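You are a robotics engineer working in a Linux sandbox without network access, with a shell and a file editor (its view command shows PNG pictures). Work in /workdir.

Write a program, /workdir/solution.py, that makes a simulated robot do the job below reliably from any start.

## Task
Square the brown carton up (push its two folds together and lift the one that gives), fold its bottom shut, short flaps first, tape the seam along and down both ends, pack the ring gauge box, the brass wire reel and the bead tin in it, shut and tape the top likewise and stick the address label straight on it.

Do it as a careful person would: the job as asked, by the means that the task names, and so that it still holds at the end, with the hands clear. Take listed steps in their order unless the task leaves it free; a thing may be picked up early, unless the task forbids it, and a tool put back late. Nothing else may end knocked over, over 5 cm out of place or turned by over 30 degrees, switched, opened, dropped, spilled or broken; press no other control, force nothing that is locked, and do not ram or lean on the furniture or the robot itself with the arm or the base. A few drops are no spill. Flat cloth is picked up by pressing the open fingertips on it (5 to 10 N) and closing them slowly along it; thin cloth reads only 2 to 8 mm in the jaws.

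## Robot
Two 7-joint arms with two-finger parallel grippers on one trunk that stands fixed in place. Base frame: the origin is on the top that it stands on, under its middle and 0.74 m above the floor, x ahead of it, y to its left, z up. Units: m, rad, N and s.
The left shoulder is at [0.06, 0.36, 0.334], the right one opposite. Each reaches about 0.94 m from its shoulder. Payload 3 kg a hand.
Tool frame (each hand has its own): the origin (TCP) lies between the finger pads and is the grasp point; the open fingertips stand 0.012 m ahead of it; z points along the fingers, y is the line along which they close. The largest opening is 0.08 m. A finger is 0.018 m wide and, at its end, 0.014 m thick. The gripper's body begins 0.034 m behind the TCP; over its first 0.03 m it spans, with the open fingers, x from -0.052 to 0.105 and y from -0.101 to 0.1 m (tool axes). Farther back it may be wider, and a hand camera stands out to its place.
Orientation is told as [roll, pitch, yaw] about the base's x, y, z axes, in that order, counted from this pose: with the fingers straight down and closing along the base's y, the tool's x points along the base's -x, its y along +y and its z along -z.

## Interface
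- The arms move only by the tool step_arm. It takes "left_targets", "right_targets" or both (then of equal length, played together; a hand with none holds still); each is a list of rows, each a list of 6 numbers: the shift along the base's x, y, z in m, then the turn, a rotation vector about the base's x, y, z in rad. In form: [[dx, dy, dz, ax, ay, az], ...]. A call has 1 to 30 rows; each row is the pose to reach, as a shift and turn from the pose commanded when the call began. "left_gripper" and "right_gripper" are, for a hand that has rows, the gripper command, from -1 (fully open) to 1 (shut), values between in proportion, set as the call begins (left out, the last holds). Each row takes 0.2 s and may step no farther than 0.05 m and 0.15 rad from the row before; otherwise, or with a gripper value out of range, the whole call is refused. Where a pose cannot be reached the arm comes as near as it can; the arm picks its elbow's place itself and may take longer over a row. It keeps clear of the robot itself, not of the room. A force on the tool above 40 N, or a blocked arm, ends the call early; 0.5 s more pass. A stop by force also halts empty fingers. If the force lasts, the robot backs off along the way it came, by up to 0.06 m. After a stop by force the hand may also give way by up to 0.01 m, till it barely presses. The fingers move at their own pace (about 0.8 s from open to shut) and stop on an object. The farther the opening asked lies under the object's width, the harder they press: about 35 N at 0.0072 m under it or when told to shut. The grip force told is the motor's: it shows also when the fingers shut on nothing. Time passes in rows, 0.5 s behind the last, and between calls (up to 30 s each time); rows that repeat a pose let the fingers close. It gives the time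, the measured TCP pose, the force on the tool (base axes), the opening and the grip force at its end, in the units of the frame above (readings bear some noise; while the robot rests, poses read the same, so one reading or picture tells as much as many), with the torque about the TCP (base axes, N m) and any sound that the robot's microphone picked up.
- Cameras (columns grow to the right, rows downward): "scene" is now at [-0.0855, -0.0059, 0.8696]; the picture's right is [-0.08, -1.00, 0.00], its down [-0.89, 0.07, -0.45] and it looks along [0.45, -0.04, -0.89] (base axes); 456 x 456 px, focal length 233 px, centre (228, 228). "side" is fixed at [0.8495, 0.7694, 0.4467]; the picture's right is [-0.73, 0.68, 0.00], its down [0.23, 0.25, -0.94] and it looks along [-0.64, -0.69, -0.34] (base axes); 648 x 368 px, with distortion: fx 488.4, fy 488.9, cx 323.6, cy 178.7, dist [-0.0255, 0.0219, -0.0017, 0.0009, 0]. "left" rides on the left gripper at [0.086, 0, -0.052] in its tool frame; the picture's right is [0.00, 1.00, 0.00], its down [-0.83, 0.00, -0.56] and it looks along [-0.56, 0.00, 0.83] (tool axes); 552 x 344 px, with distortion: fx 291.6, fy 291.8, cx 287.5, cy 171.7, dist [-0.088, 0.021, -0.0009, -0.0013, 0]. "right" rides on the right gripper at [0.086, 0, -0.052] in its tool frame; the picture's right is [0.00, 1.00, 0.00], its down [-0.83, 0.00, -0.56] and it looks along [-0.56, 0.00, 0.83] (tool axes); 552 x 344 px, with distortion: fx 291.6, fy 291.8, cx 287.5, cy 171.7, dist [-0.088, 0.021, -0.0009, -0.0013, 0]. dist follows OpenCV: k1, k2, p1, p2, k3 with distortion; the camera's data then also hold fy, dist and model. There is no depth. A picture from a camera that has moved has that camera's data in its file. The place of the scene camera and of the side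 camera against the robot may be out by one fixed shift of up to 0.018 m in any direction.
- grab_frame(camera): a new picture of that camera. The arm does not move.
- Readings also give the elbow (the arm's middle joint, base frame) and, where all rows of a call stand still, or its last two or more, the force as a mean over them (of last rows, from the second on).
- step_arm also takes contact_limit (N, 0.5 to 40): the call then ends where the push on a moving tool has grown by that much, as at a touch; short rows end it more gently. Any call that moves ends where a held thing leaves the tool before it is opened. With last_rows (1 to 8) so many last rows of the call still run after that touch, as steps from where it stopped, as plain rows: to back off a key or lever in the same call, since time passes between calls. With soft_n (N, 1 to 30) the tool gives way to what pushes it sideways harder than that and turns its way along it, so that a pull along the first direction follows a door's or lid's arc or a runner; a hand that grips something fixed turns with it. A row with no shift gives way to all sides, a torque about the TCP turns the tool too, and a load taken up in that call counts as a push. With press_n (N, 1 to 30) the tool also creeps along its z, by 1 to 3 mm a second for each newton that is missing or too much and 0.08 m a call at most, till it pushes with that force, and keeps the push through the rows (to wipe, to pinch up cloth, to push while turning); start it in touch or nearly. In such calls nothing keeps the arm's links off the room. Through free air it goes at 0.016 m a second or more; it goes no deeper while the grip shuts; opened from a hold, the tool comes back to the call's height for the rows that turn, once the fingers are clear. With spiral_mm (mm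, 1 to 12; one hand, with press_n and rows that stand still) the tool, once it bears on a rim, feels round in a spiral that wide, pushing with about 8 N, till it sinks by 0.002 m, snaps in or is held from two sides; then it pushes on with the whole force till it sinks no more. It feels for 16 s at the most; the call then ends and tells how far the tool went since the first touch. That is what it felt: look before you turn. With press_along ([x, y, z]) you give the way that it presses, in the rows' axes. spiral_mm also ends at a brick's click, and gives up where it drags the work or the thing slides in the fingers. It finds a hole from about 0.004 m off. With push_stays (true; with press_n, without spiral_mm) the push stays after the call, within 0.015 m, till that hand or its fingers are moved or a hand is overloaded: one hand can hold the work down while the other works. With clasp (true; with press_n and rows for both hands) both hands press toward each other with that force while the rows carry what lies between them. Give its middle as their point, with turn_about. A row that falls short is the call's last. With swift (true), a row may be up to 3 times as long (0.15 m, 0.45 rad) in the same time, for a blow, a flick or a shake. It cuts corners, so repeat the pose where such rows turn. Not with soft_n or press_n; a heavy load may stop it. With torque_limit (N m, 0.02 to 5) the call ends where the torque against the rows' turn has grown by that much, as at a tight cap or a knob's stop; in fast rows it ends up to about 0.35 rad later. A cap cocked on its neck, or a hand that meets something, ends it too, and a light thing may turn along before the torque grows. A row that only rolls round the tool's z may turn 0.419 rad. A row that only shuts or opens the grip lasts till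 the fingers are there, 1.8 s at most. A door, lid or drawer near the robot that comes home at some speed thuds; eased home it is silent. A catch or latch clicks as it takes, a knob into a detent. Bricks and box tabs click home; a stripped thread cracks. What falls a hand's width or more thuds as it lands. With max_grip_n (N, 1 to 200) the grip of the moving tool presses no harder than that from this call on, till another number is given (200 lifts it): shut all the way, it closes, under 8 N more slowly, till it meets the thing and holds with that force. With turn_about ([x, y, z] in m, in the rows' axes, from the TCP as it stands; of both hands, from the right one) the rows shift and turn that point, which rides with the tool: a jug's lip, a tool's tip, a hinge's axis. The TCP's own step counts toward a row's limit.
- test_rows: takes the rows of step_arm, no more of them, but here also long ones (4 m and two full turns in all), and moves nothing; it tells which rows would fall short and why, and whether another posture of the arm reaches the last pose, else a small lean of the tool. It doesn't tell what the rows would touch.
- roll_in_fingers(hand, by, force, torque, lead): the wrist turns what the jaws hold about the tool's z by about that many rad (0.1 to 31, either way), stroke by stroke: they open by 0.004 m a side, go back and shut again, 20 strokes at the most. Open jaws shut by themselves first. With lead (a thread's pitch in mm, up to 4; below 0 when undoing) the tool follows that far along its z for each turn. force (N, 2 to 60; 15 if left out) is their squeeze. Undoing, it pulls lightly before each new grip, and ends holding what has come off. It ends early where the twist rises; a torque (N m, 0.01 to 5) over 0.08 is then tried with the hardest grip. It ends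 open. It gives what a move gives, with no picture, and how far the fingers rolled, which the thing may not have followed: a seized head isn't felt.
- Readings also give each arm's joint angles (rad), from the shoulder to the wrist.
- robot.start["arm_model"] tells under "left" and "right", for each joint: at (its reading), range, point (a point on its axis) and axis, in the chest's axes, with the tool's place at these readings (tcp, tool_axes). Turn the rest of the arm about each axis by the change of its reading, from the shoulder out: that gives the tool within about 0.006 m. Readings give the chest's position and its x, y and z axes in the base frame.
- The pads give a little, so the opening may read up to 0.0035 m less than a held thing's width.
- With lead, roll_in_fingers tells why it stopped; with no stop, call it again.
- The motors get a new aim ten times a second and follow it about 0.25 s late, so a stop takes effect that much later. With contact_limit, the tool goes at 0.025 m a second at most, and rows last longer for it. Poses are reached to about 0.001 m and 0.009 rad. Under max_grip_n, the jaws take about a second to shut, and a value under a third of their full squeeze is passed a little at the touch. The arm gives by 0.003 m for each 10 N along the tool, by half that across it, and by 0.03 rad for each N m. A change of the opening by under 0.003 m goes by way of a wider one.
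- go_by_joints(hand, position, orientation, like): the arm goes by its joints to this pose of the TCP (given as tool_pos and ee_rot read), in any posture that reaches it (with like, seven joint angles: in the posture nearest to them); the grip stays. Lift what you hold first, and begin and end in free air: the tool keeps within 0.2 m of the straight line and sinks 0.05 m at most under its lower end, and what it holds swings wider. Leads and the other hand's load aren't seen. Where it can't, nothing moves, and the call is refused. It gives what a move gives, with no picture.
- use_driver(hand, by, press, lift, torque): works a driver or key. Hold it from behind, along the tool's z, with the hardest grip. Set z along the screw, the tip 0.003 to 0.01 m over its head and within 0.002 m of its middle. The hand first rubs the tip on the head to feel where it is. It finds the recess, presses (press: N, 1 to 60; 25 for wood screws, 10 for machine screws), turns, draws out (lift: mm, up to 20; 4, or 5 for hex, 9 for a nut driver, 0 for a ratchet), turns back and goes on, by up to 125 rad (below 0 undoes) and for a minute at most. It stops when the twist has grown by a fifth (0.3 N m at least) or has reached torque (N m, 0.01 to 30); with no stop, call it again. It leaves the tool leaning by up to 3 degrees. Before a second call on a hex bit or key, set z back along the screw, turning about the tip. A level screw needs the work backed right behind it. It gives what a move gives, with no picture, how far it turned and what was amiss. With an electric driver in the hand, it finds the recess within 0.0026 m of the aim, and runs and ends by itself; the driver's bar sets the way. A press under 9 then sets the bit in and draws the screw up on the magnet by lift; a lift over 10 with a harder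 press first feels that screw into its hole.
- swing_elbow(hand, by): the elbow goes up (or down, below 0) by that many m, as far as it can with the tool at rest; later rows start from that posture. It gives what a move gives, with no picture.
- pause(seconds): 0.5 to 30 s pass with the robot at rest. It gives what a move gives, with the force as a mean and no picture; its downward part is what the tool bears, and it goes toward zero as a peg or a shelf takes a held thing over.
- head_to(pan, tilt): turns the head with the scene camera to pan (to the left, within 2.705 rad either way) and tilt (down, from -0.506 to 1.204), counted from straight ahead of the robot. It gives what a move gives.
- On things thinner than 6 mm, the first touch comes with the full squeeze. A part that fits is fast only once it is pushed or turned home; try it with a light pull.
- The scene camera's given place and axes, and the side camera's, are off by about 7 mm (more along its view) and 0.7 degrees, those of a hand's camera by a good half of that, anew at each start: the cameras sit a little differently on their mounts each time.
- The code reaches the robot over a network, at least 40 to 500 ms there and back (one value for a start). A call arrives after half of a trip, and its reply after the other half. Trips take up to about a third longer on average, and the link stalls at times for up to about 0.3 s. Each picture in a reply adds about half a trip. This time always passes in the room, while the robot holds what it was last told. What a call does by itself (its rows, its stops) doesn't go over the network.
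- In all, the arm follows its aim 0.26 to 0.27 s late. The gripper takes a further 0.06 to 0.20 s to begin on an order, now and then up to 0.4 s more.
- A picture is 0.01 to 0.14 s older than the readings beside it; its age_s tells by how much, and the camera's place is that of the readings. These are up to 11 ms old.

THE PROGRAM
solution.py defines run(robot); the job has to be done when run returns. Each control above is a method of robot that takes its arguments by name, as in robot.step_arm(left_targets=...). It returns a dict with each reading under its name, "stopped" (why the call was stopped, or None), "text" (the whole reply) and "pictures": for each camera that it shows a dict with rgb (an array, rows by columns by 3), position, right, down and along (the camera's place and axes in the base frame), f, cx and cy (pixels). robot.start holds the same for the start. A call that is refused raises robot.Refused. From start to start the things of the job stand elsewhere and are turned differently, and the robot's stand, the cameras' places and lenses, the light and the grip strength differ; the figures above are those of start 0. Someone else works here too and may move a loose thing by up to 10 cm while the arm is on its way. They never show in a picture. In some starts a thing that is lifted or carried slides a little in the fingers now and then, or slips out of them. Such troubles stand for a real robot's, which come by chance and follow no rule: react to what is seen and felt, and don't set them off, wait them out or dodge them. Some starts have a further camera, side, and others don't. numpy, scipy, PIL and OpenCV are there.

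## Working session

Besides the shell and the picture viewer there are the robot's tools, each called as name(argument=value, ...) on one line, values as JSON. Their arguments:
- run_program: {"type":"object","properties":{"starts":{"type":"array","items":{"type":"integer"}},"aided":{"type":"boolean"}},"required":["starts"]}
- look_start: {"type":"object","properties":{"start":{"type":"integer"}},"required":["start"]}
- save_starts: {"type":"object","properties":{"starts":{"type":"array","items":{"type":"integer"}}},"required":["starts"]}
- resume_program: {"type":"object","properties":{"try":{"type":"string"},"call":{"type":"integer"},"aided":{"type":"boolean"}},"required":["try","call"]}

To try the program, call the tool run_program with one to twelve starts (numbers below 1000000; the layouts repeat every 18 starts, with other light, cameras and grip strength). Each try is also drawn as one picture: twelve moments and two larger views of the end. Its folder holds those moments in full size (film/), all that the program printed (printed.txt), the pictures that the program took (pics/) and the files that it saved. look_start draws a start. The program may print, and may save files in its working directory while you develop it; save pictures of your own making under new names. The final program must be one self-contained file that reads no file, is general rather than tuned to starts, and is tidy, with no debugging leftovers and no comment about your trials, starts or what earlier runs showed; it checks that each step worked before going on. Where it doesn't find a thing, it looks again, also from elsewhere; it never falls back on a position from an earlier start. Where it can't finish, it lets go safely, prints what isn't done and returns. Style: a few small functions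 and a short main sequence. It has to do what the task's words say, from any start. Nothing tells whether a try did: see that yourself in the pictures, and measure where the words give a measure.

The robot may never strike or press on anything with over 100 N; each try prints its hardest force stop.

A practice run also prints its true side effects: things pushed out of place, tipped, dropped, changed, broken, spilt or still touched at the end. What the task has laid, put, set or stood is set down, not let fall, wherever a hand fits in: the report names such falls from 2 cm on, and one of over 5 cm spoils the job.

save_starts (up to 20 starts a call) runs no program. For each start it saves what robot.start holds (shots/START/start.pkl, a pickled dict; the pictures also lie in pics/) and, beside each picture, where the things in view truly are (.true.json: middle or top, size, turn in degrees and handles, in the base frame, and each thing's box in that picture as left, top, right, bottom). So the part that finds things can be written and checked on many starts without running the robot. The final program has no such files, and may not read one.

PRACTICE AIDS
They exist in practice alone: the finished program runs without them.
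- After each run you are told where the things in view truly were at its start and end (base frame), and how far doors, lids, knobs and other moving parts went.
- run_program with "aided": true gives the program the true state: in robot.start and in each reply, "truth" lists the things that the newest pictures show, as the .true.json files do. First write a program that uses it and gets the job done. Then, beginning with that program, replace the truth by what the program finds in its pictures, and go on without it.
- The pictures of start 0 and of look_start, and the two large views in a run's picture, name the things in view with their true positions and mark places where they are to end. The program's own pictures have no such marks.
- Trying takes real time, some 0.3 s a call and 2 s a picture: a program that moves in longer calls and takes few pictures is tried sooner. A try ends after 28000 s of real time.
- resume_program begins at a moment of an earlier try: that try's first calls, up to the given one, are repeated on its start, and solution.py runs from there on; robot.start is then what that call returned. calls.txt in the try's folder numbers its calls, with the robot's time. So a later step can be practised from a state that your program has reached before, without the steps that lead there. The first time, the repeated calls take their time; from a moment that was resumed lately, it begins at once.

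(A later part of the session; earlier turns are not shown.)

```bash
cd /workdir; wc -l src/*; cat src/10_core.py src/20_sight.py
```

```text
  235 src/10_core.py
  124 src/20_sight.py
  166 src/25_things.py
   92 src/30_square.py
  168 src/40_shut.py
   67 src/50_turn.py
  100 src/60_pack.py
   43 src/70_label.py
   44 src/90_main.py
 1039 total
"""Squares a flat carton up, shuts and tapes its bottom, packs it, shuts and tapes its top and labels it.

Poses are 4 x 4 matrices in the base frame; lengths are in m and angles in degrees.
"""
from collections import namedtuple

import cv2
import numpy as np
from scipy.spatial.transform import Rotation

LONG, WIDE, WALL, FLAP, CARD, TAPE = 0.21, 0.15, 0.101, 0.075, 0.004, 0.048
FLAP_TIP = WALL / 2 + FLAP
UPSIDE_DOWN, UPRIGHT = FLAP + WALL + 0.001, CARD + WALL
SPLAY = -76
X, Y, Z = np.eye(3)
DOWN = np.diag([-1.0, 1.0, -1.0, 1.0])
SIDE = {'left': 1, 'right': -1}
SHOULDER = {'left': np.array([0.06, 0.36, 0.334]), 'right': np.array([0.06, -0.36, 0.334])}
ITEMS = {'ring gauge box': (0.085, 0.045, 0.03), 'bead tin': (0.047, 0.047, 0.028), 'brass wire reel': (0.05, 0.05, 0.026)}
OPEN = 0.08
PARK_JOINTS = [-0.06, -0.38, 0.06, 2.48, 0.02, 1.05, -0.02]

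# The standing carton: the height of its upper creases, and how far its front, back and short flaps are folded in.
Carton = namedtuple('Carton', 'rim front back short taped', defaults=[False])


class Trouble(Exception):
    """A step did not work."""


def require(condition, message):
    if not condition:
        raise Trouble(message)


# ---------------------------------------------------------------- geometry

def sin(angle):
    return np.sin(np.radians(angle))


def cos(angle):
    return np.cos(np.radians(angle))


def at(x=0.0, y=0.0, z=0.0):
    pose = np.eye(4)
    pose[:3, 3] = x, y, z
    return pose


def spin(vector):
    """The turn by a rotation vector given in degrees."""
    pose = np.eye(4)
    pose[:3, :3] = Rotation.from_rotvec(np.radians(vector)).as_matrix()
    return pose


def rx(angle):
    return spin(angle * X)


def ry(angle):
    return spin(angle * Y)


def rz(angle):
    return spin(angle * Z)


def inv(pose):
    return np.linalg.inv(pose)


def place(pose):
    return pose[:3, 3]


def heading(pose):
    return np.degrees(np.arctan2(pose[1, 0], pose[0, 0]))


def apart(a, b):
    """Distance and angle between two poses."""
    turn = Rotation.from_matrix(a[:3, :3].T @ b[:3, :3]).magnitude()
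    return np.linalg.norm(place(a) - place(b)), np.degrees(turn)


def tool(x=0.0, y=0.0, z=0.0, roll=0, pitch=0, yaw=0):
    """Fingers down, twisted by yaw, then leaned with the wrist toward +x (pitch) and toward -y (roll)."""
    return at(x, y, z) @ rx(roll) @ ry(pitch) @ rz(yaw) @ DOWN


def raised(pose, height):
    return at(z=height) @ pose


def backed(pose, distance):
    return pose @ at(z=-distance)


def touching(point, normal, turn, opening=0.0):
    """The tool pose, turned as given, whose fingertips touch a plane at that point."""
    side = np.clip(-6 * turn[:3, :3].T @ normal, -1, 1)
    return at(*point) @ turn @ at(-0.009 * side[0], -(0.014 + opening / 2) * side[1], -0.012)


def unwound(hand, pose):
    """Place, lean and twist of a tool pose; the twist is counted within the range of that hand's wrist."""
    axis = np.cross(-Z, pose[:3, 2])
    lean = axis / max(np.linalg.norm(axis), 1e-9) * np.degrees(np.arccos(np.clip(-pose[2, 2], -1, 1)))
    middle = -70 * SIDE[hand]
    twist = (heading(spin(-lean) @ pose @ DOWN) - middle + 180) % 360 - 180 + middle
    return np.r_[place(pose), lean, twist]


def wound(vector):
    return at(*vector[:3]) @ spin(vector[3:6]) @ rz(vector[6]) @ DOWN


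# ---------------------------------------------------------------- the robot

class Rig:
    """The robot, moved by absolute poses."""

    def __init__(self, robot):
        self.robot = robot
        self.state = robot.start
        self.correction = dict.fromkeys(SIDE, np.eye(4))
        self.things = {}
        self.held = {}
        self.packed = set()

    def call(self, control, **arguments):
        self.state = getattr(self.robot, control)(**arguments)

    def pose(self, hand):
        turn = Rotation.from_euler('xyz', self.state[hand + '_ee_rot']).as_rotvec()
        return at(*self.state[hand + '_tool_pos']) @ spin(np.degrees(turn)) @ DOWN

    def force(self, hand):
        return np.array(self.state[hand + '_contact_force'])

    def opening(self, hand):
        return self.state[hand + '_opening']

    def aim(self, hand):
        """The commanded pose: the measured one without what the arm gives under its load."""
        pose, force = self.pose(hand), self.force(hand)
        give = 0.00015 * (force + pose[:3, 2] * (force @ pose[:3, 2]))
        return at(*(place(pose) - give)) @ spin(-1.7 * np.array(self.state[hand + '_torque'])) @ at(*-place(pose)) @ pose

    def rows(self, paths, step, swing):
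        """One call's rows toward the waypoints; those that it reaches are taken off the paths."""
        start = {hand: self.aim(hand) for hand in paths}
        last = {hand: unwound(hand, start[hand]) for hand in paths}
        rows = {hand: [] for hand in paths}
        count = 0
        while all(paths.values()):
            way = {hand: 0 * last[hand] if path[0] is None else unwound(hand, path[0]) - last[hand]
                   for hand, path in paths.items()}
            parts = 1 + int(max(max(np.linalg.norm(w[:3]) / step, (np.linalg.norm(w[3:6]) + abs(w[6])) / swing)
                                for w in way.values()))
            for _ in range(parts):
                ahead = {hand: wound(last[hand] + way[hand] / parts) for hand in paths}
                if count == 30 or any(apart(ahead[hand], start[hand])[1] > 160 for hand in paths):
                    return rows, last
                count += 1
                for hand in paths:
                    last[hand] = last[hand] + way[hand] / parts
                    turn = Rotation.from_matrix(ahead[hand][:3, :3] @ start[hand][:3, :3].T).as_rotvec()
                    rows[hand].append(np.r_[place(ahead[hand]) - place(start[hand]), turn].tolist())
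            for path in paths.values():
                path.pop(0)
        return rows, last

    def move(self, left=None, right=None, grip=None, step=0.04, swing=7.5, **options):
        """Moves the hands through their waypoints (None holds still for a row); False if a touch ended it."""
        paths = {hand: list(path) for hand, path in (('left', left), ('right', right)) if path is not None}
        longest = max(map(len, paths.values()))
        for path in paths.values():
            path += [None] * (longest - len(path))
        if grip is not None:
            openings = grip if isinstance(grip, dict) else dict.fromkeys(paths, grip)
            options.update({hand + '_gripper': 1 - 2 * opening / OPEN for hand, opening in openings.items()})
        while all(paths.values()):
            rows, ends = self.rows(paths, step, swing)
            self.call('step_arm', **{hand + '_targets': rows[hand] for hand in rows}, **options)
            if self.state['stopped']:
                for hand in paths:
                    if 'left the tool' in self.state['stopped'] and f'{hand} hand' in self.state['stopped']:
                        self.held.pop(hand, None)
                require('as was asked' in self.state['stopped'], 'a move was ' + self.state['stopped'])
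                return False
            for hand in paths:
                distance, angle = apart(self.pose(hand), wound(ends[hand]))
                require('press_n' in options or (distance < 0.012 and angle < 5), f'the {hand} hand fell short')
        return True

    def go(self, hand, *path, **options):
        return self.move(**{hand: path}, **options)

    def grip(self, hand, opening, **options):
        self.go(hand, *[None] * 5, grip=opening, **options)
        return self.opening(hand)

    def press(self, hand, force):
        """Presses down, and keeps pressing until that hand is moved."""
        self.go(hand, *[None] * 8, press_n=force, press_along=[0, 0, -1], push_stays=True)

    def posture(self, hand, pose, joints):
        """Goes to a pose nearby in the arm's posture nearest to these joint angles, in stages if need be."""
        angles = Rotation.from_matrix((pose @ DOWN)[:3, :3]).as_euler('xyz')
        start = np.array(self.state[hand + '_joint angles'])
        for part in (1, 0.3, 0.5, 0.75, 1):
            try:
                self.call('go_by_joints', hand=hand, position=place(pose).tolist(), orientation=angles.tolist(),
                          like=(start + part * (joints - start)).tolist())
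            except self.robot.Refused:
                continue
            if part == 1:
                return
        self.go(hand, pose)

    def park(self, *hands):
        poses = {hand: tool(0.48, 0.36 * SIDE[hand], 0.33) for hand in hands}
        self.move(**{hand: [pose] for hand, pose in poses.items()}, grip=OPEN)
        for hand in hands:
            if np.abs(np.subtract(self.state[hand + '_joint angles'], PARK_JOINTS)).max() > 0.25:
                self.posture(hand, poses[hand], PARK_JOINTS)

    def view(self, hand):
        return View(self.robot.grab_frame(camera=hand)['pictures'][hand], self.correction[hand])


# ---------------------------------------------------------------- sight
# A thing is found by laying a model of its edges and colours over the pictures of the hand cameras.

CAMERA = at(0.086, 0, -0.052) @ ry(-34.2) @ rz(90)

# Ranges of log(red / green), log(green / blue) and log(green), counted from the table's colour.
COLOURS = {
    'wood': ((-0.06, 0.05), (-0.06, 0.2), (-0.45, 0.3)),
    'card': ((0.015, 0.22), (-0.18, 0.2), (-1.8, -0.15)),
    'tape': ((0.12, 0.6), (0.06, 1.2), (-1.5, 0.1)),
    'red': ((0.5, 3), (-0.7, -0.1), (-3, 0)),
    'teal': ((-3, -0.3), (-0.65, -0.3), (-1.5, 0.5)),
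    'yellow': ((-0.1, 0.15), (0.15, 2), (-0.6, 0.5)),
    'cream': ((-0.16, 0), (-0.32, 0.05), (-0.6, 0.4)),
    'white': ((-0.25, -0.05), (-0.6, -0.3), (-0.1, 1)),
    'grey': ((-0.28, -0.08), (-0.6, -0.3), (-0.75, -0.1)),
    'dark': ((-0.4, -0.03), (-0.8, -0.25), (-4, -0.55)),
}


def viewpoint(target, distance, roll=0, pitch=0, yaw=0):
    """The tool pose whose camera looks at the target from that far, leaned and twisted as in tool()."""
    return tool(*target, roll, pitch, yaw) @ at(z=-distance) @ rz(90) @ inv(CAMERA)


class View:
    """An undistorted picture, with its camera's pose, its colours and its edges."""

    def __init__(self, picture, correction):
        self.pose = np.eye(4)
        self.pose[:3] = np.column_stack([picture[key] for key in ('right', 'down', 'along', 'position')])
        self.pose = self.pose @ correction
        self.lens = np.array([[picture['f'], 0, picture['cx']], [0, picture.get('fy', picture['f']), picture['cy']], [0, 0, 1]])
        rgb = cv2.undistort(picture['rgb'], self.lens, np.array(picture.get('dist', [0.0] * 5)))
        rgb = cv2.GaussianBlur(rgb.astype(np.float32), (0, 0), 0.8)
        tone = np.log(rgb + 6) @ np.float32([[1, 0, 0], [-1, 1, 1], [0, -1, 0]])
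        warm = tone[(cv2.inRange(tone, (0, 0.33, 0), (0.3, 0.85, 9)) > 0) & (rgb[..., 0] < 245)]
        require(len(warm) > 500, 'the table is not in the picture')
        wooden = warm @ [-1, 1, 0.5]
        table = np.median(warm[wooden > np.percentile(wooden, 60)], axis=0)
        self.tone = tone - table
        mixed = rgb @ np.float32([[2, 0, 0], [-2, 2, 1], [0, -2, 0]]) / np.exp(table[2])
        slope = cv2.Sobel(mixed, -1, 1, 0) + 1j * cv2.Sobel(mixed, -1, 0, 1)
        size = np.sqrt((np.abs(slope) ** 2).sum(axis=2)) + 1e-6
        twice = (slope ** 2).sum(axis=2) / size / (1.4 * cv2.GaussianBlur(size, (0, 0), 2.5) + 0.2)
        self.maps = {('edges', 0): np.dstack([twice.real, twice.imag]).astype(np.float32)}

    def map(self, name, blur):
        if (name, 0) not in self.maps:
            low, high = np.float32(COLOURS[name]).T
            inside = np.minimum(self.tone - low, high - self.tone) / np.float32([0.04, 0.08, 0.2])
            self.maps[name, 0] = np.clip(0.5 + inside, 0, 1).prod(axis=2)
        if (name, blur) not in self.maps:
            self.maps[name, blur] = cv2.GaussianBlur(self.maps[name, 0], (0, 0), blur)
        return self.maps[name, blur]

    def pixels(self, poses, points):
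        seen = np.float32(self.lens @ inv(self.pose)[:3] @ poses) @ np.float32(np.c_[points, np.ones(len(points))].T)
        depth = np.maximum(seen[:, 2], 0.01)
        return seen[:, 0] / depth, seen[:, 1] / depth

    def tones(self, pose, points):
        return cv2.remap(self.tone, *self.pixels(pose[None], np.array(points)), cv2.INTER_LINEAR)[0]

    def match(self, poses, part, blur):
        """For each pose, how much of a model's part the picture shows, from 0 to 1."""
        name, _, points = part
        u, v = self.pixels(poses, points[:, :3])
        found = cv2.remap(self.map(name, blur), u, v, cv2.INTER_LINEAR)
        if name == 'edges':
            du, dv = np.subtract(self.pixels(poses, points[:, :3] + 0.003 * points[:, 3:]), (u, v))
            found = (found[..., 0] * (dv * dv - du * du) - found[..., 1] * 2 * du * dv) / (du * du + dv * dv + 1e-9)
        return found.mean(axis=1)


def rectangle(length, width, frame=np.eye(4)):
    return [place(frame @ at(x * length / 2, y * width / 2)) for x, y in ((1, 1), (-1, 1), (-1, -1), (1, -1), (1, 1))]


def circle(radius, frame=np.eye(4)):
    return [place(frame @ rz(angle) @ at(radius)) for angle in range(0, 361, 15)]


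def edges(*lines, spacing=0.012, weight=1.5):
    """The part of a model that is made of edges along these polylines."""
    points = []
    for start, end in (pair for line in lines for pair in zip(np.array(line), np.array(line)[1:])):
        length = np.linalg.norm(end - start)
        count = max(1, round(length / spacing))
        points += [np.r_[start + (end - start) * (k + 0.5) / count, (end - start) / length] for k in range(count)]
    return 'edges', weight, np.array(points)


def patch(colour, *outlines, sizes=(0.3, 0.6, 0.85), weight=1.0):
    """The part of a model that has this colour: its outlines, shrunk or grown to these sizes."""
    rings = [np.mean(line[1:], axis=0) * (1 - size) + size * np.array(line) for line in outlines for size in sizes]
    around = sum(np.linalg.norm(np.diff(ring, axis=0), axis=1).sum() for ring in rings)
    return colour, weight, edges(*rings, spacing=around / 80)[2]


def fit(views, model, guess, reach, tries=20000):
    """The pose within reach (x, y, z, turn, shear) of the guess that suits the views best, and how well (up to 1)."""
    def poses(steps):
        x, y, z, turn, shear = steps.T
        none = 0 * x
        moves = [[cos(turn + shear), -sin(turn), none, x], [sin(turn + shear), cos(turn), none, y],
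                 [none, none, none + 1, z], [none, none, none, none + 1]]
        return guess @ middle @ np.moveaxis(moves, 2, 0) @ inv(middle)

    points = np.vstack([part[2][:, :3] for part in model])
    middle, radius = at(*points.mean(axis=0)), np.hypot(*points.std(axis=0)[:2])
    pixel = np.linalg.norm(place(guess @ middle) - place(views[0].pose)) / views[0].lens[0, 0]
    stride = pixel * np.array([1, 1, 1, 57 / radius, 57 / radius])
    random, reach = np.random.default_rng(0), np.array(reach)
    steps = random.uniform(-1, 1, (tries, 5)) * reach
    for blur, kept in zip(np.geomspace(min(9, radius / pixel / 4), 0.7, 11), (200, 150, 100, 70, 50, 30, 20, 10, 5, 3, 1)):
        trial = poses(steps)
        scores = sum(part[1] * view.match(trial, part, round(blur, 1)) for part in model for view in views)
        best = steps[np.argsort(-scores)[:kept]]
        noise = random.normal(size=(800, 5)) * random.uniform(0.1, 1, (800, 1)) * stride * blur ** 1.3
        steps = np.clip(np.r_[best, best[random.integers(kept, size=800)] + noise], -reach, reach)
    return poses(best)[0], scores.max() / len(views) / sum(max(part[1], 0) for part in model)
```

```bash
cd /workdir; cat src/25_things.py src/30_square.py
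```

```text
def finger_model():
    """The dark pads of the open fingers, in the camera's frame."""
    pad = [(0, 0.0375, 0.0066), (0.009, 0.0387, 0.0093), (0.009, 0.0492, 0.0095), (0.009, 0.0493, -0.0055),
           (-0.009, 0.0486, -0.0054), (-0.009, 0.0404, -0.0052)]
    pads = [[place(inv(CAMERA) @ at(x, side * y, z)) for x, y, z in pad + pad[:1]] for side in (1, -1)]
    return [edges(*[line[:-1] for line in pads], spacing=0.002), patch('dark', *pads, weight=0.3), patch('white', *pads, weight=-0.3)]


def edge_model():
    def line(x):
        return [(x, -0.4, 0), (x, 0.4, 0)]
    return [edges(line(0)), ('wood', 0.5, edges(line(-0.008), line(-0.03))[2]),
            ('wood', -1, edges(line(0.008), line(0.03))[2])]


def flat_model():
    outline = rectangle(2 * FLAP_TIP, LONG + WIDE, at(0, (LONG + WIDE) / 2, 0.009))
    creases = [[(x, 0, 0.011), (x, LONG + WIDE, 0.011)] for x in (-WALL / 2, WALL / 2)]
    slots = [[(-FLAP_TIP, WIDE, 0.011), (FLAP_TIP, WIDE, 0.011)]]
    return [edges(outline), edges(*creases, *slots, weight=1), patch('card', outline, sizes=(0.3, 0.6, 0.8, 0.95))]


def standing_model(rim, front, back, short, taped):
    x, y = WIDE / 2 + CARD / 2, LONG / 2 + CARD / 2
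    corners = edges(*[[(a * x, b * y, 0), (a * x, b * y, rim)] for a in (1, -1) for b in (1, -1)], weight=0.5)
    faces = [rectangle(FLAP, LONG - CARD, rz(turn) @ at(x, 0, rim) @ ry(-90 - angle) @ at(FLAP / 2))
             for turn, angle in ((0, front), (180, back))]
    if front == back == 90:
        top, strip = at(z=rim + 0.001), TAPE * taped
        seam = [[place(top @ at(a * strip / 2, b * LONG / 2)) for b in (1, -1)] for a in (1, -1)]
        beside = [rectangle(0.045, LONG, top @ at(side * 0.051)) for side in (1, -1)]
        return [edges(rectangle(WIDE + 0.002, LONG, top)), edges(*seam, weight=1), corners, patch('card', *beside, weight=0.7)]
    if short < 80:
        faces += [rectangle(FLAP, WIDE - CARD, rz(turn) @ at(y, 0, rim - CARD) @ ry(-90 - short) @ at(FLAP / 2)) for turn in (90, -90)]
    return [edges(*[face[3:] for face in faces]), corners, patch('card', *faces, sizes=(0.5, 0.9), weight=0.7)]


def gun_model():
    roll, handle = at(0.105, -0.0534, 0.027), rectangle(0.129, 0.021, at(0.229, -0.026, 0.014))
    return [edges(circle(0.054, roll), circle(0.037, roll), handle, spacing=0.008), patch('red', circle(0.037, roll), weight=0.5),
            patch('red', handle), patch('tape', circle(0.045, roll), sizes=(1,), weight=0.5)]


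def tray_model():
    outline = rectangle(0.18, 0.18)
    return [edges(outline), patch('grey', outline, sizes=(0.75, 0.85)), patch('wood', outline, sizes=(1.2,), weight=0.3)]


def item_model(name):
    length, width, height = ITEMS[name]
    top = at(z=height / 2)
    if name == 'ring gauge box':
        outline = rectangle(length, width, top)
        return [edges(outline, spacing=0.005), patch('yellow', outline, weight=0.5), patch('grey', outline, weight=-0.7),
                patch('card', outline, weight=-0.5), patch('wood', outline, sizes=(1.25,), weight=-0.3)]
    outline = circle(width / 2, top)
    if name == 'bead tin':
        return [edges(outline), patch('teal', outline)]
    return [edges(outline, circle(0.0155, top)), patch('cream', outline, sizes=(0.45,), weight=0.5),
            patch('dark', outline, sizes=(0.85,), weight=0.5)]


def label_model(in_feeder):
    outline = rectangle(0.114, 0.076, at(z=0.002))
    feeder = rectangle(0.108, 0.118, at(-0.03))[:4]
    label = [edges(outline, spacing=0.006), patch('white', outline, sizes=(0.5, 0.93))]
    return label + [edges(feeder, weight=1), patch('dark', feeder, sizes=(0.85,), weight=0.5)] * in_feeder


# Each thing's model, and the height of its frame above the table.
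MODELS = {'flat carton': (flat_model(), 0), 'tape gun': (gun_model(), 0.029), 'address label': (label_model(True), 0.075),
          'tray': (tray_model(), 0.012), **{name: (item_model(name), 0.004 + ITEMS[name][2] / 2) for name in ITEMS}}
FOUND = 0.4


def middle_of(name):
    return at(*np.vstack([part[2][:, :2] for part in MODELS[name][0]]).mean(axis=0))


def over(target, distance, hand):
    """A viewpoint above the target, leaned where the target lies near the robot."""
    pitch = np.clip(np.degrees(np.arctan2(0.28 - target[0], distance)), 10, 35)
    return viewpoint(target, distance, pitch=pitch, roll=-10 * SIDE[hand] * (abs(target[1]) > 0.45))


def best_place(view, name):
    """Where in the whole view a thing is most likely, and how well it fits there."""
    model, height = MODELS[name]
    target = place(view.pose @ at(z=(height - view.pose[2, 3]) / view.pose[2, 2]))
    return fit([view], model, at(*target) @ inv(middle_of(name)), (0.25, 0.38, 0, 180, 0))


def search(rig, hand, name):
    """Looks for a thing from one place after another."""
    for x, y in ((0.25, 0.15), (0.1, 0.1), (0.15, 0.55), (0.45, 0.3), (0.3, -0.1)):
        rig.go(hand, over((x, y * SIDE[hand], 0), 0.45, hand))
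        pose, score = best_place(rig.view(hand), name)
        if score > FOUND + 0.05:
            rig.things[name] = pose
            return pose
    raise Trouble(f'the {name} is not to be seen')


def glance(rig, view, name, reach=0.13):
    """Brings the known place of a thing up to date; False if the view does not show it near there."""
    pose, score = fit([view], MODELS[name][0], rig.things[name], (reach, reach, 0, 700 * reach, 0))
    if score > FOUND:
        rig.things[name] = pose
    return score > FOUND


def look_at(rig, hand, name, distance):
    """Looks at a thing from above; searches for it if it is not where it was."""
    for _ in range(2):
        if name in rig.things:
            rig.go(hand, over(place(rig.things[name] @ middle_of(name)), distance, hand), grip=OPEN)
            if glance(rig, rig.view(hand), name):
                return rig.things[name]
        search(rig, hand, name)
    return rig.things[name]


def recognise(rig, views, stages):
    """Which of these stages the standing carton is in, if any; brings its frame up to date."""
    fits = {stage: fit(views, standing_model(*stage), rig.box, (0.12, 0.12, 0, 35, 8), 6000) for stage in stages}
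    stage = max(fits, key=lambda stage: fits[stage][1])
    box, score = fits[stage]
    if score > FOUND:
        rig.box = at(*place(box)) @ rz(heading(box @ rz(90)) - 90)
        return stage


def look_at_carton(rig, stages, roll=32):
    """Looks at the standing carton from both its ends; gives the stage that it is in."""
    for distance, pitch in ((0.36, 20), (0.4, 8), (0.42, 30)):
        middle = place(rig.box) + Z * (stages[0].rim - 0.02)
        rig.move(*[[viewpoint(middle, distance, roll=2 - roll * side, pitch=pitch + 5 * side)] for side in (1, -1)], grip=OPEN)
        rig.views = {hand: rig.view(hand) for hand in SIDE}
        stage = recognise(rig, list(rig.views.values()), stages)
        if stage:
            return stage
    raise Trouble('the carton does not stand as it should')


def survey(rig):
    """Sets the hand cameras right by the fingers in their pictures, and finds the things and the table's edge."""
    rig.move(*[[viewpoint((0.22, 0.27 * side, 0), 0.5, pitch=15)] for side in (1, -1)], grip=OPEN)
    for hand in SIDE:
        view = rig.view(hand)
        fingers, _ = fit([view], finger_model(), view.pose, (0.01, 0.012, 0.018, 1.2, 0), 3000)
        rig.correction[hand] = rig.correction[hand] @ inv(fingers) @ view.pose
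    views = [rig.view(hand) for hand in SIDE]
    for name in ('flat carton', 'tape gun', 'address label', 'tray'):
        pose, score = max((best_place(view, name) for view in views), key=lambda found: found[1])
        if score > FOUND:
            rig.things[name] = pose
    edge, score = fit(views, edge_model(), at(0.38), (0.2, 0, 0, 50, 0), 3000)
    require(score > 0.3, "the table's edge is not to be seen")
    settle(rig, edge)


def settle(rig, edge):
    rig.edge = edge[0, 3]
    rig.spot = at(min(0.31, rig.edge - 0.089), 0.135) @ rz(-12)


# ---------------------------------------------------------------- squaring up
# The frame of the flat carton lies on its right fold, with x toward the bottom flaps and y toward the left fold.

def drag_to_edge(rig):
    """Slides the flat carton under two fingertips until its bottom flaps stand over the table's edge; it turns only while it slides."""
    goal = at(max(rig.edge - 0.113, 0.258), 0.035) @ rz(-8)
    press = tool(0, 0.14, 0.023, yaw=90)
    for _ in range(5):
        flat = look_at(rig, 'left', 'flat carton', 0.4)
        distance, angle = apart(flat, goal)
        if distance < 0.01 and angle < 4:
            return flat
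        rig.move(left=[tool(0.48, 0.4, 0.33)], right=[raised(flat @ press, 0.12), raised(flat @ press, 0.02)], grip=OPEN)
        rig.go('right', flat @ press, step=0.005)
        detour = np.clip(0.0025 * angle - distance / 2, 0, 0.04)
        halfway = at(-detour) @ wound((unwound('right', flat @ press) + unwound('right', goal @ press)) / 2)
        rig.go('right', *[None] * 6, halfway, goal @ press, step=0.012, swing=3, press_n=16)
        rig.go('right', raised(goal @ press, 0.12), tool(0.45, -0.15, 0.3, yaw=45))
        rig.things['flat carton'] = goal
    raise Trouble('the flat carton does not slide to the edge')


def at_left_fold(flat, shear, above=0.002):
    """The left fingers against the left fold of a carton opened by that angle."""
    lever = WIDE if shear < 90 else 0.127
    across = LONG + lever * cos(shear) + CARD * sin(shear) + 0.014
    return flat @ tool(0, across, max(0.0168, WIDE * sin(shear) + above), pitch=27)


def squeeze(rig, flat):
    """Pushes the two folds together and lifts the left one; gives the carton's frame as the fingers felt it."""
    stop = tool(0, -0.009, 0.0143, yaw=90)
    left, right = flat @ at(y=0.012) @ at_left_fold(at(), 0), flat @ at(y=-0.012) @ stop
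    rig.move([raised(left, 0.12), raised(left, 0.015)], [raised(right, 0.12), raised(right, 0.015)], grip=0)
    rig.move([left], [right], step=0.004)
    rig.move([None] * 12, [None], clasp=True, press_n=20)
    felt = place(inv(flat) @ (rig.pose('left') + rig.pose('right') - left - right))[1] / 2
    flat = flat @ at(y=felt)
    for shears, force in ((range(2, 15, 2), 20), (range(14, 27, 2), 10)):
        path = [at_left_fold(flat, shear, 0.011) for shear in shears]
        offset = at(*(place(rig.aim('left')) - place(path[0]))[:2])
        rig.move([offset @ pose for pose in path], [None], clasp=True, press_n=force)
    rig.move([at_left_fold(flat, shear, 0.008) for shear in range(29, 51, 3)] + [None] * 15, [flat @ stop])
    rig.go('left', *[at_left_fold(flat, shear) for shear in range(46, 17, -4)], at(y=0.008) @ at_left_fold(flat, 18, -0.007))
    return flat


def flap_grip(flat):
    """The right hand, level, at the free edge of the lower long flap."""
    return flat @ at(FLAP_TIP - 0.005, 0.13, CARD / 2) @ rz(-23) @ tool(pitch=90, yaw=90)


def open_fully(rig, flat):
    """Holds the lower flap and pushes the left fold past square, so that the walls spring back to square."""
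    grip = flap_grip(flat)
    rig.go('right', flat @ tool(0, -0.02, 0.08, yaw=90), flat @ tool(0.16, -0.02, 0.15, pitch=30, yaw=90),
           raised(backed(grip, 0.04), 0.12), grip=0.014)
    rig.posture('right', raised(backed(grip, 0.04), 0.08), [0.6, 1.3, -0.1, 1.0, 1.3, 1.9, -0.8])
    rig.go('right', backed(grip, 0.035), step=0.02)
    rig.go('right', grip, step=0.008)
    require(rig.grip('right', 0) > 0.0003, 'the lower flap is not in the fingers')
    rig.go('left', *[at_left_fold(flat, shear, min(0.002, shear / 4000 - 0.011)) for shear in range(18, 139, 4)], None)
    rig.call('pause', seconds=15)
    require(np.linalg.norm(rig.force('left')) > 3, 'the left fold does not come along')
    rig.go('left', *[at_left_fold(flat, shear) for shear in range(128, 79, -6)])
    rig.go('left', raised(at(y=0.03) @ rig.pose('left'), 0.05), tool(0.48, 0.4, 0.33))


def stand_up(rig, lying, upright, lift):
    """Turns the carton that the right hand holds by a flap from one pose to the other and sets it down."""
    held = inv(lying) @ rig.pose('right')
    start, end = lying @ held, upright @ held
    path = []
    for part in (0, 0.1, 0.2, 0.35, 0.5, 0.75, 1):
        pose = wound(unwound('right', start) * (1 - part) + unwound('right', end) * part)
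        pose[2, 3] = lift(90 * part)
        path.append(pose)
    rig.go('right', *path, raised(end, 0.008), step=0.025, swing=5)
    rig.go('right', raised(end, -0.004), step=0.002, contact_limit=3)


def square_up(rig):
    flat = squeeze(rig, drag_to_edge(rig))
    open_fully(rig, flat)
    upright = rig.spot @ at(WIDE / 2 + CARD, -LONG / 2, FLAP_TIP + 0.0015) @ ry(-90)
    stand_up(rig, flat, upright, lambda turned: 0.03 + 0.246 * sin(turned))
    rig.grip('right', 0.03)
    rig.go('right', backed(rig.pose('right'), 0.06))
    rig.park('left', 'right')
    rig.box = rig.spot
```

```bash
cd /workdir; cat src/40_shut.py src/50_turn.py
```

```text
# ---------------------------------------------------------------- shutting and taping
# The frame of the standing carton lies on the table under its middle, with x forward and y along the seam.

ROLLER = 0.012
ON_GUN = tool(0.186, -0.0255, 0, pitch=25)
ON_ROLLER = at(0, -0.0067) @ ON_GUN
GUN_UPRIGHT = ry(-90) @ rx(180)
GUN_CARRIED = tool(0.55, 0.5, 0.22, pitch=25, yaw=-20)


def on_flap(outward, hinge, angle, lever, turn, opening=0.0):
    """The fingertips against the outside of a flap that is folded in by that angle."""
    along, normal = Z * cos(angle) - outward * sin(angle), outward * cos(angle) + Z * sin(angle)
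    return touching(hinge + lever * along + CARD * normal, normal, turn, opening)


def fold_short_flaps(rig, box, rim):
    """Bends both short flaps in at once, past level, since they spring back."""
    def path(side):
        hinge, turn = np.array([-0.017, side * LONG / 2, rim - CARD]), tool(roll=-38 * side, pitch=23)
        arc = [on_flap(side * Y, hinge, angle, 0.035, turn) for angle in (*range(0, 126, 5), *[125] * 8, *range(115, 54, -15))]
        toward = [at(0.08, 0.04 * side, 0.06), at(0.06, 0.03 * side), at(y=0.02 * side)]
        away = [at(0.02, 0.02 * side, 0.06), at(0.08, 0.03 * side, 0.09)]
        return [box @ pose for pose in [shift @ arc[0] for shift in toward] + arc + [shift @ arc[-1] for shift in away]]
    rig.move(path(1), path(-1), grip=0)


def fold_long_flaps(rig, box, rim, first):
    """Folds the front flap, which stands at that angle, and the back flap down; the right hand stays on the seam."""
    def front(angle):
        pitch = np.interp(angle, [-70, 0], [70, 32])
        rolled = 0.009 * np.clip(6 * cos(angle + pitch), -1, 1)
        return box @ on_flap(X, np.array([WIDE / 2, 0.055, rim]), angle, 0.055 + rolled, tool(pitch=pitch, yaw=180), 0.05)

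    def back(angle):
        crosswise = tool(roll=10, pitch=np.interp(angle, [25, 86], [12, 0]), yaw=90)
        return pushed @ on_flap(-X, np.array([-WIDE / 2, -0.082, rim]), angle, 0.06, crosswise, 0.016)

    pushed = box @ at(-0.005 * (rim == UPSIDE_DOWN))
    first = min(first, 15) - 14
    hold = box @ tool(-0.033, 0, rim + (0.008 if first < 0 else 0.1), pitch=-6)
    rig.move([at(0.1, 0.12, 0.1) @ rig.pose('left'), at(0.06, 0, 0.08) @ front(first)],
             [raised(rig.pose('right'), 0.03), box @ tool(-0.033, 0, rim + 0.11, pitch=-6)], grip={'left': 0.05, 'right': OPEN})
    rig.posture('left', at(0.06, 0, 0.08) @ front(first), [-0.7, 0.5, 1.2, 1.9, -0.2, 1.8, -2.6])
    rig.move([at(0.06) @ front(first), front(first)], [raised(hold, 0.03), hold], step=0.012)
    rig.go('left', *[front(angle) for angle in np.arange(68, first, -4)[::-1]])
    rig.go('right', raised(hold, 0.03), box @ tool(-0.035, -0.07, rim + 0.1, pitch=-6), step=0.025)
    rig.go('left', *[front(angle) for angle in range(72, 89, 4)])
    rig.go('right', raised(back(-22), 0.05), grip=0.016)
    rig.posture('right', raised(back(-22), 0.05), [0.7, -0.35, 0.7, 2.6, 0.6, 0.8, -0.4])
    rig.press('left', 22)
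    seam = pushed @ touching((0, -0.082, rim + CARD + 0.002), Z, tool(roll=10, yaw=90))
    rig.go('right', *[back(angle) for angle in range(-22, 87, 4)], seam, step=0.01)
    rig.press('right', 20)
    rig.go('left', at(0.03, 0.03, 0.08) @ rig.pose('left'), viewpoint(place(box) + Z * rim, 0.3, roll=-35, pitch=20, yaw=-90), grip=OPEN)
    flaps = recognise(rig, [rig.view('left')], [Carton(rim, 90, back, 90) for back in (90, 47)] + [Carton(rim, 47, 90, 90), Carton(rim, 90, 90, 90, True)])
    require(flaps and flaps.front == flaps.back, 'the long flaps are not held down')


def fetch_gun(rig):
    rig.go('left', tool(0.5, 0.4, 0.36, pitch=20, yaw=-90), grip=OPEN)
    rig.park('left')
    grip = look_at(rig, 'left', 'tape gun', 0.38) @ ON_GUN
    rig.go('left', at(0.08, 0, 0.12) @ grip, backed(grip, 0.06))
    rig.view('left')
    rig.go('left', grip, step=0.015)
    require(0.012 < rig.grip('left', 0) < 0.03, 'the tape gun is not in the fingers')
    rig.held['left'] = 'tape gun'
    rig.go('left', at(0.01, 0, 0.02) @ grip, at(0.1, 0, 0.1) @ grip, GUN_CARRIED)
    rig.posture('left', GUN_CARRIED, [-1.2, 0.55, 1.1, 2.0, -0.5, 1.4, -0.3])
    rig.view('left')


def put_down(rig, hand, grip):
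    """Sets the held thing down where the hand took it."""
    rig.go(hand, at(0.08, 0, 0.1) @ grip, at(0.01, 0, 0.03) @ grip, raised(grip, 0.015))
    rig.go(hand, raised(grip, -0.008), step=0.002, contact_limit=4)
    rig.grip(hand, min(rig.opening(hand) + 0.025, OPEN))
    del rig.held[hand]
    rig.go(hand, backed(grip, 0.05), at(0.08, 0, 0.16) @ grip)


def return_gun(rig):
    rig.go('left', tool(0.5, 0.45, 0.33, pitch=25, yaw=-170), GUN_CARRIED)
    rig.posture('left', GUN_CARRIED, [0, 0.3, -0.3, 1.9, 0, 1.4, -0.8])
    put_down(rig, 'left', rig.things['tape gun'] @ ON_GUN)


def tape_seam(rig, box, rim):
    """Rolls the gun up the left end, along the seam and down the right end, and cuts the tape there."""
    top = rim + 0.002
    level = top + ROLLER

    def gun(y, z, lean):
        return box @ at(0, y, z) @ rx(lean) @ GUN_UPRIGHT @ ON_ROLLER

    def roller():
        return place(inv(box) @ rig.aim('left') @ inv(ON_ROLLER))[1:]

    def roll(points, toward, force=8, **options):
        along = box[:3, :3] @ toward
        rig.go('left', *[gun(*point) for point in points], step=0.005, swing=2.5, press_n=force, press_along=along.tolist(), **options)
        return roller()

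    def line(start, end):
        return np.linspace(start, end, 12)

    rig.go('left', tool(0.5, 0.45, 0.33, pitch=25, yaw=-170), gun(0.2, top + 0.02, -10), gun(0.17, top - 0.06, -36), gun(0.145, top - 0.06, -36))
    require(not rig.go('left', gun(0.1, top - 0.06, -36), step=0.002, contact_limit=3), 'the roller does not meet the carton')
    y, z = roller()
    near, far = y - ROLLER + 0.002, y - ROLLER - LONG - 2 * CARD
    roll([(y, z, -36)] * 12 + [(y, top - 0.002, -36)], -Y, 9)
    rig.go('left', *[gun(near + 0.013 * cos(a), top + 0.015 * sin(a), -36) for a in range(10, 111, 20)], step=0.004)
    y, z = roll([(near - 0.005, level + 0.002, -36)] * 6, -Z)
    roll(line((y, z, -36), (0.045, z, -15)), -Z, push_stays=True)
    hold_back_flap(rig, box, top)
    y, z = roller()
    y, z = roll(line((y, z, -15), (-0.03, z, 20)), -Z)
    roll(line((y, z, 20), (far + 0.003, z, 62)), -Z)
    rig.go('left', *[gun(far - 0.015 * sin(a), top + 0.013 * cos(a), 62) for a in range(10, 111, 20)], step=0.004)
    y, z = roller()
    y, z = roll([(y, z, 62)] * 15 + [(y, top - 0.066, 62)], Y, 10)
    roll(line((y, z, 62), (y, z, 25)), Y)
    rig.go('left', gun(-0.16, z, 25), step=0.01)
    rig.go('left', gun(-0.17, top + 0.05, 25), at(0.12) @ gun(-0.1, top + 0.06, 10), at(0.1) @ gun(0.2, top + 0.04, 0))
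    rig.go('right', raised(rig.pose('right'), 0.04), box @ tool(0.05, -0.04, rim + 0.12), box @ tool(0.2, -0.25, rim + 0.15))


def hold_back_flap(rig, box, top):
    """Takes the right hand off the seam, out of the gun's way, and holds the carton down by its back flap."""
    hold = box @ touching((-0.066, -0.032, top + 0.005), Z, tool(pitch=-26))
    rig.go('right', at(0, -0.02, 0.04) @ rig.pose('right'), box @ tool(-0.02, -0.1, top + 0.06), grip=OPEN)
    rig.posture('right', box @ tool(-0.02, -0.1, top + 0.06), [0.1, -0.5, 1.3, 2.5, 0.6, 0.9, 0.9])
    rig.go('right', box @ tool(-0.06, -0.07, top + 0.055, pitch=-14), raised(hold, 0.025), hold)
    rig.press('right', 20)


def tape_shows(view, box, rim, side):
    """Whether the view shows tape, redder than the card beside it, down that end and along that half of the seam."""
    def redness(across, stretch):
        return np.median(view.tones(box, [(x, side * y, z) for x in across for y, z in np.linspace(*stretch, 5)])[:, :2].sum(axis=1))
    down = [[(LONG / 2 + CARD, rim - depth), (LONG / 2 + CARD, rim - depth - 0.012)] for depth in (0.012, 0.024, 0.036)]
    along = [[(y, rim), (y + 0.02, rim)] for y in (0, 0.02, 0.04, 0.06, 0.08)]
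    return all(redness((-0.01, 0, 0.01), stretch) - redness((-0.05, -0.04, 0.04, 0.05), stretch) > 0.13 for stretch in down + along)


def shut_and_tape(rig, rim, splay):
    stages = [(splay, 0, 0), (splay, 0, 62), (47, 0, 85), (47, 47, 85), (90, 90, 90, True)]
    flaps = look_at_carton(rig, [Carton(rim, *stage) for stage in stages])
    if flaps.short < 80:
        fold_short_flaps(rig, rig.box, rim)
    fold_long_flaps(rig, rig.box, rim, flaps.front)
    fetch_gun(rig)
    tape_seam(rig, rig.box, rim)
    return_gun(rig)
    rig.park('left', 'right')
    look_at_carton(rig, [Carton(rim, 90, 90, 90, True)], roll=40)
    require(all(tape_shows(rig.views[hand], rig.box, rim, SIDE[hand]) for hand in SIDE), 'the tape does not cover the seam and both ends')


def shut_bottom(rig):
    shut_and_tape(rig, UPSIDE_DOWN, 0)


def shut_top(rig):
    shut_and_tape(rig, UPRIGHT, SPLAY)


# ---------------------------------------------------------------- turning over

def lay_down(rig, box):
    """Clasps the upside-down carton by its ends and lays it on its back wall; gives its frame as it lies."""
    def hands(frame, half_span):
        return [frame @ at(0.058, side * half_span, 0.138) @ ry(110) @ tool(roll=-20 * side, yaw=-90 * side) for side in (1, -1)]

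    def move(frames, half_span, **options):
        return rig.move(*zip(*[hands(frame, half_span) for frame in frames]), **options)

    lying = rig.spot @ at(rig.lying_x, 0, WIDE / 2 + CARD) @ ry(-90) @ at(z=-0.126)
    ahead = box @ at(0.1, 0, 0.04)
    move([box @ at(0.12, 0, 0.14)], 0.17, grip=0.034)
    rig.posture('left', hands(ahead, 0.15)[0], [-0.5, 1.3, 0.7, 1.6, 0.2, 2.3, -0.7])
    rig.posture('right', hands(ahead, 0.15)[1], [0.5, 1.3, 0.0, 1.2, 1.1, 2.5, -0.8])
    move([box @ at(0.06), box], 0.135, step=0.02)
    move([box], 0.126)
    rig.move([None] * 8, [None], clasp=True, press_n=10)
    half_span = np.linalg.norm(place(rig.aim('left')) - place(rig.aim('right'))) / 2
    turning = [rig.spot @ at(rig.lying_x + 0.03, 0, 0.15) @ ry(-angle) @ at(z=-0.126) for angle in (10, 30, 50, 70, 90)]
    move([raised(box, 0.02), *turning, raised(lying, 0.009)], half_span, clasp=True, press_n=10, step=0.02, swing=5)
    move([raised(lying, 0.001)], half_span, step=0.002)
    move([lying], 0.14)
    move([at(0.08, 0, 0.11) @ lying], 0.16)
    return lying


def raise_up(rig, lying):
    """Takes the lying carton by its upper long flap and stands it on its bottom; the right hand keeps its hold."""
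    grip = lying @ at(WIDE / 2 + CARD / 2, -0.05, 0.006) @ ry(90) @ rz(-10) @ tool(pitch=90, yaw=90)
    rig.go('right', raised(backed(grip, 0.05), 0.08), grip=0.03)
    rig.posture('right', raised(backed(grip, 0.05), 0.04), [0.5, 1.0, 0.1, 1.2, 0.9, 2.1, -0.85])
    rig.go('right', backed(grip, 0.04), grip, step=0.015)
    require(rig.grip('right', 0) > 0.0003, 'the upper flap is not in the fingers')
    upright = rig.spot @ at(z=UPSIDE_DOWN + CARD) @ ry(180)
    stand_up(rig, lying, upright, lambda turned: np.interp(turned, [0, 25, 60, 90], [0.18, 0.255, 0.255, 0.2]))


def splay_front_flap(rig, box):
    """Bends the front flap far out, so that a hand fits into the carton."""
    def inside(angle):
        pitch = np.interp(angle, [-120, -60, 0], [35, 10, 5])
        along, normal = Z * cos(angle) - X * sin(angle), -X * cos(angle) - Z * sin(angle)
        return box @ touching(np.array([WIDE / 2, 0.045, UPRIGHT]) + 0.058 * along, normal, tool(pitch=pitch, yaw=180), 0.04)

    rig.press('right', 15)
    rig.go('left', at(0.08, 0.08, 0.12) @ inside(10), raised(inside(10), 0.05), grip=0.04)
    rig.go('left', *[inside(angle) for angle in range(10, -129, -6)], step=0.012)
    rig.call('pause', seconds=8)
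    rig.go('left', *[inside(angle) for angle in range(-120, -49, 10)], at(0.04, 0.04, 0.1) @ inside(-50))


def turn_over(rig):
    box = rig.box
    rig.park('left', 'right')
    rig.lying_x = min(0.278, rig.edge - 0.054) - rig.spot[0, 3]
    lying = lay_down(rig, box)
    rig.park('left')
    rig.view('left'); rig.view('right')
    raise_up(rig, lying)
    rig.box = rig.spot
    splay_front_flap(rig, rig.box)
    rig.grip('right', 0.03)
    rig.go('right', backed(rig.pose('right'), 0.06))
    rig.park('left', 'right')
```

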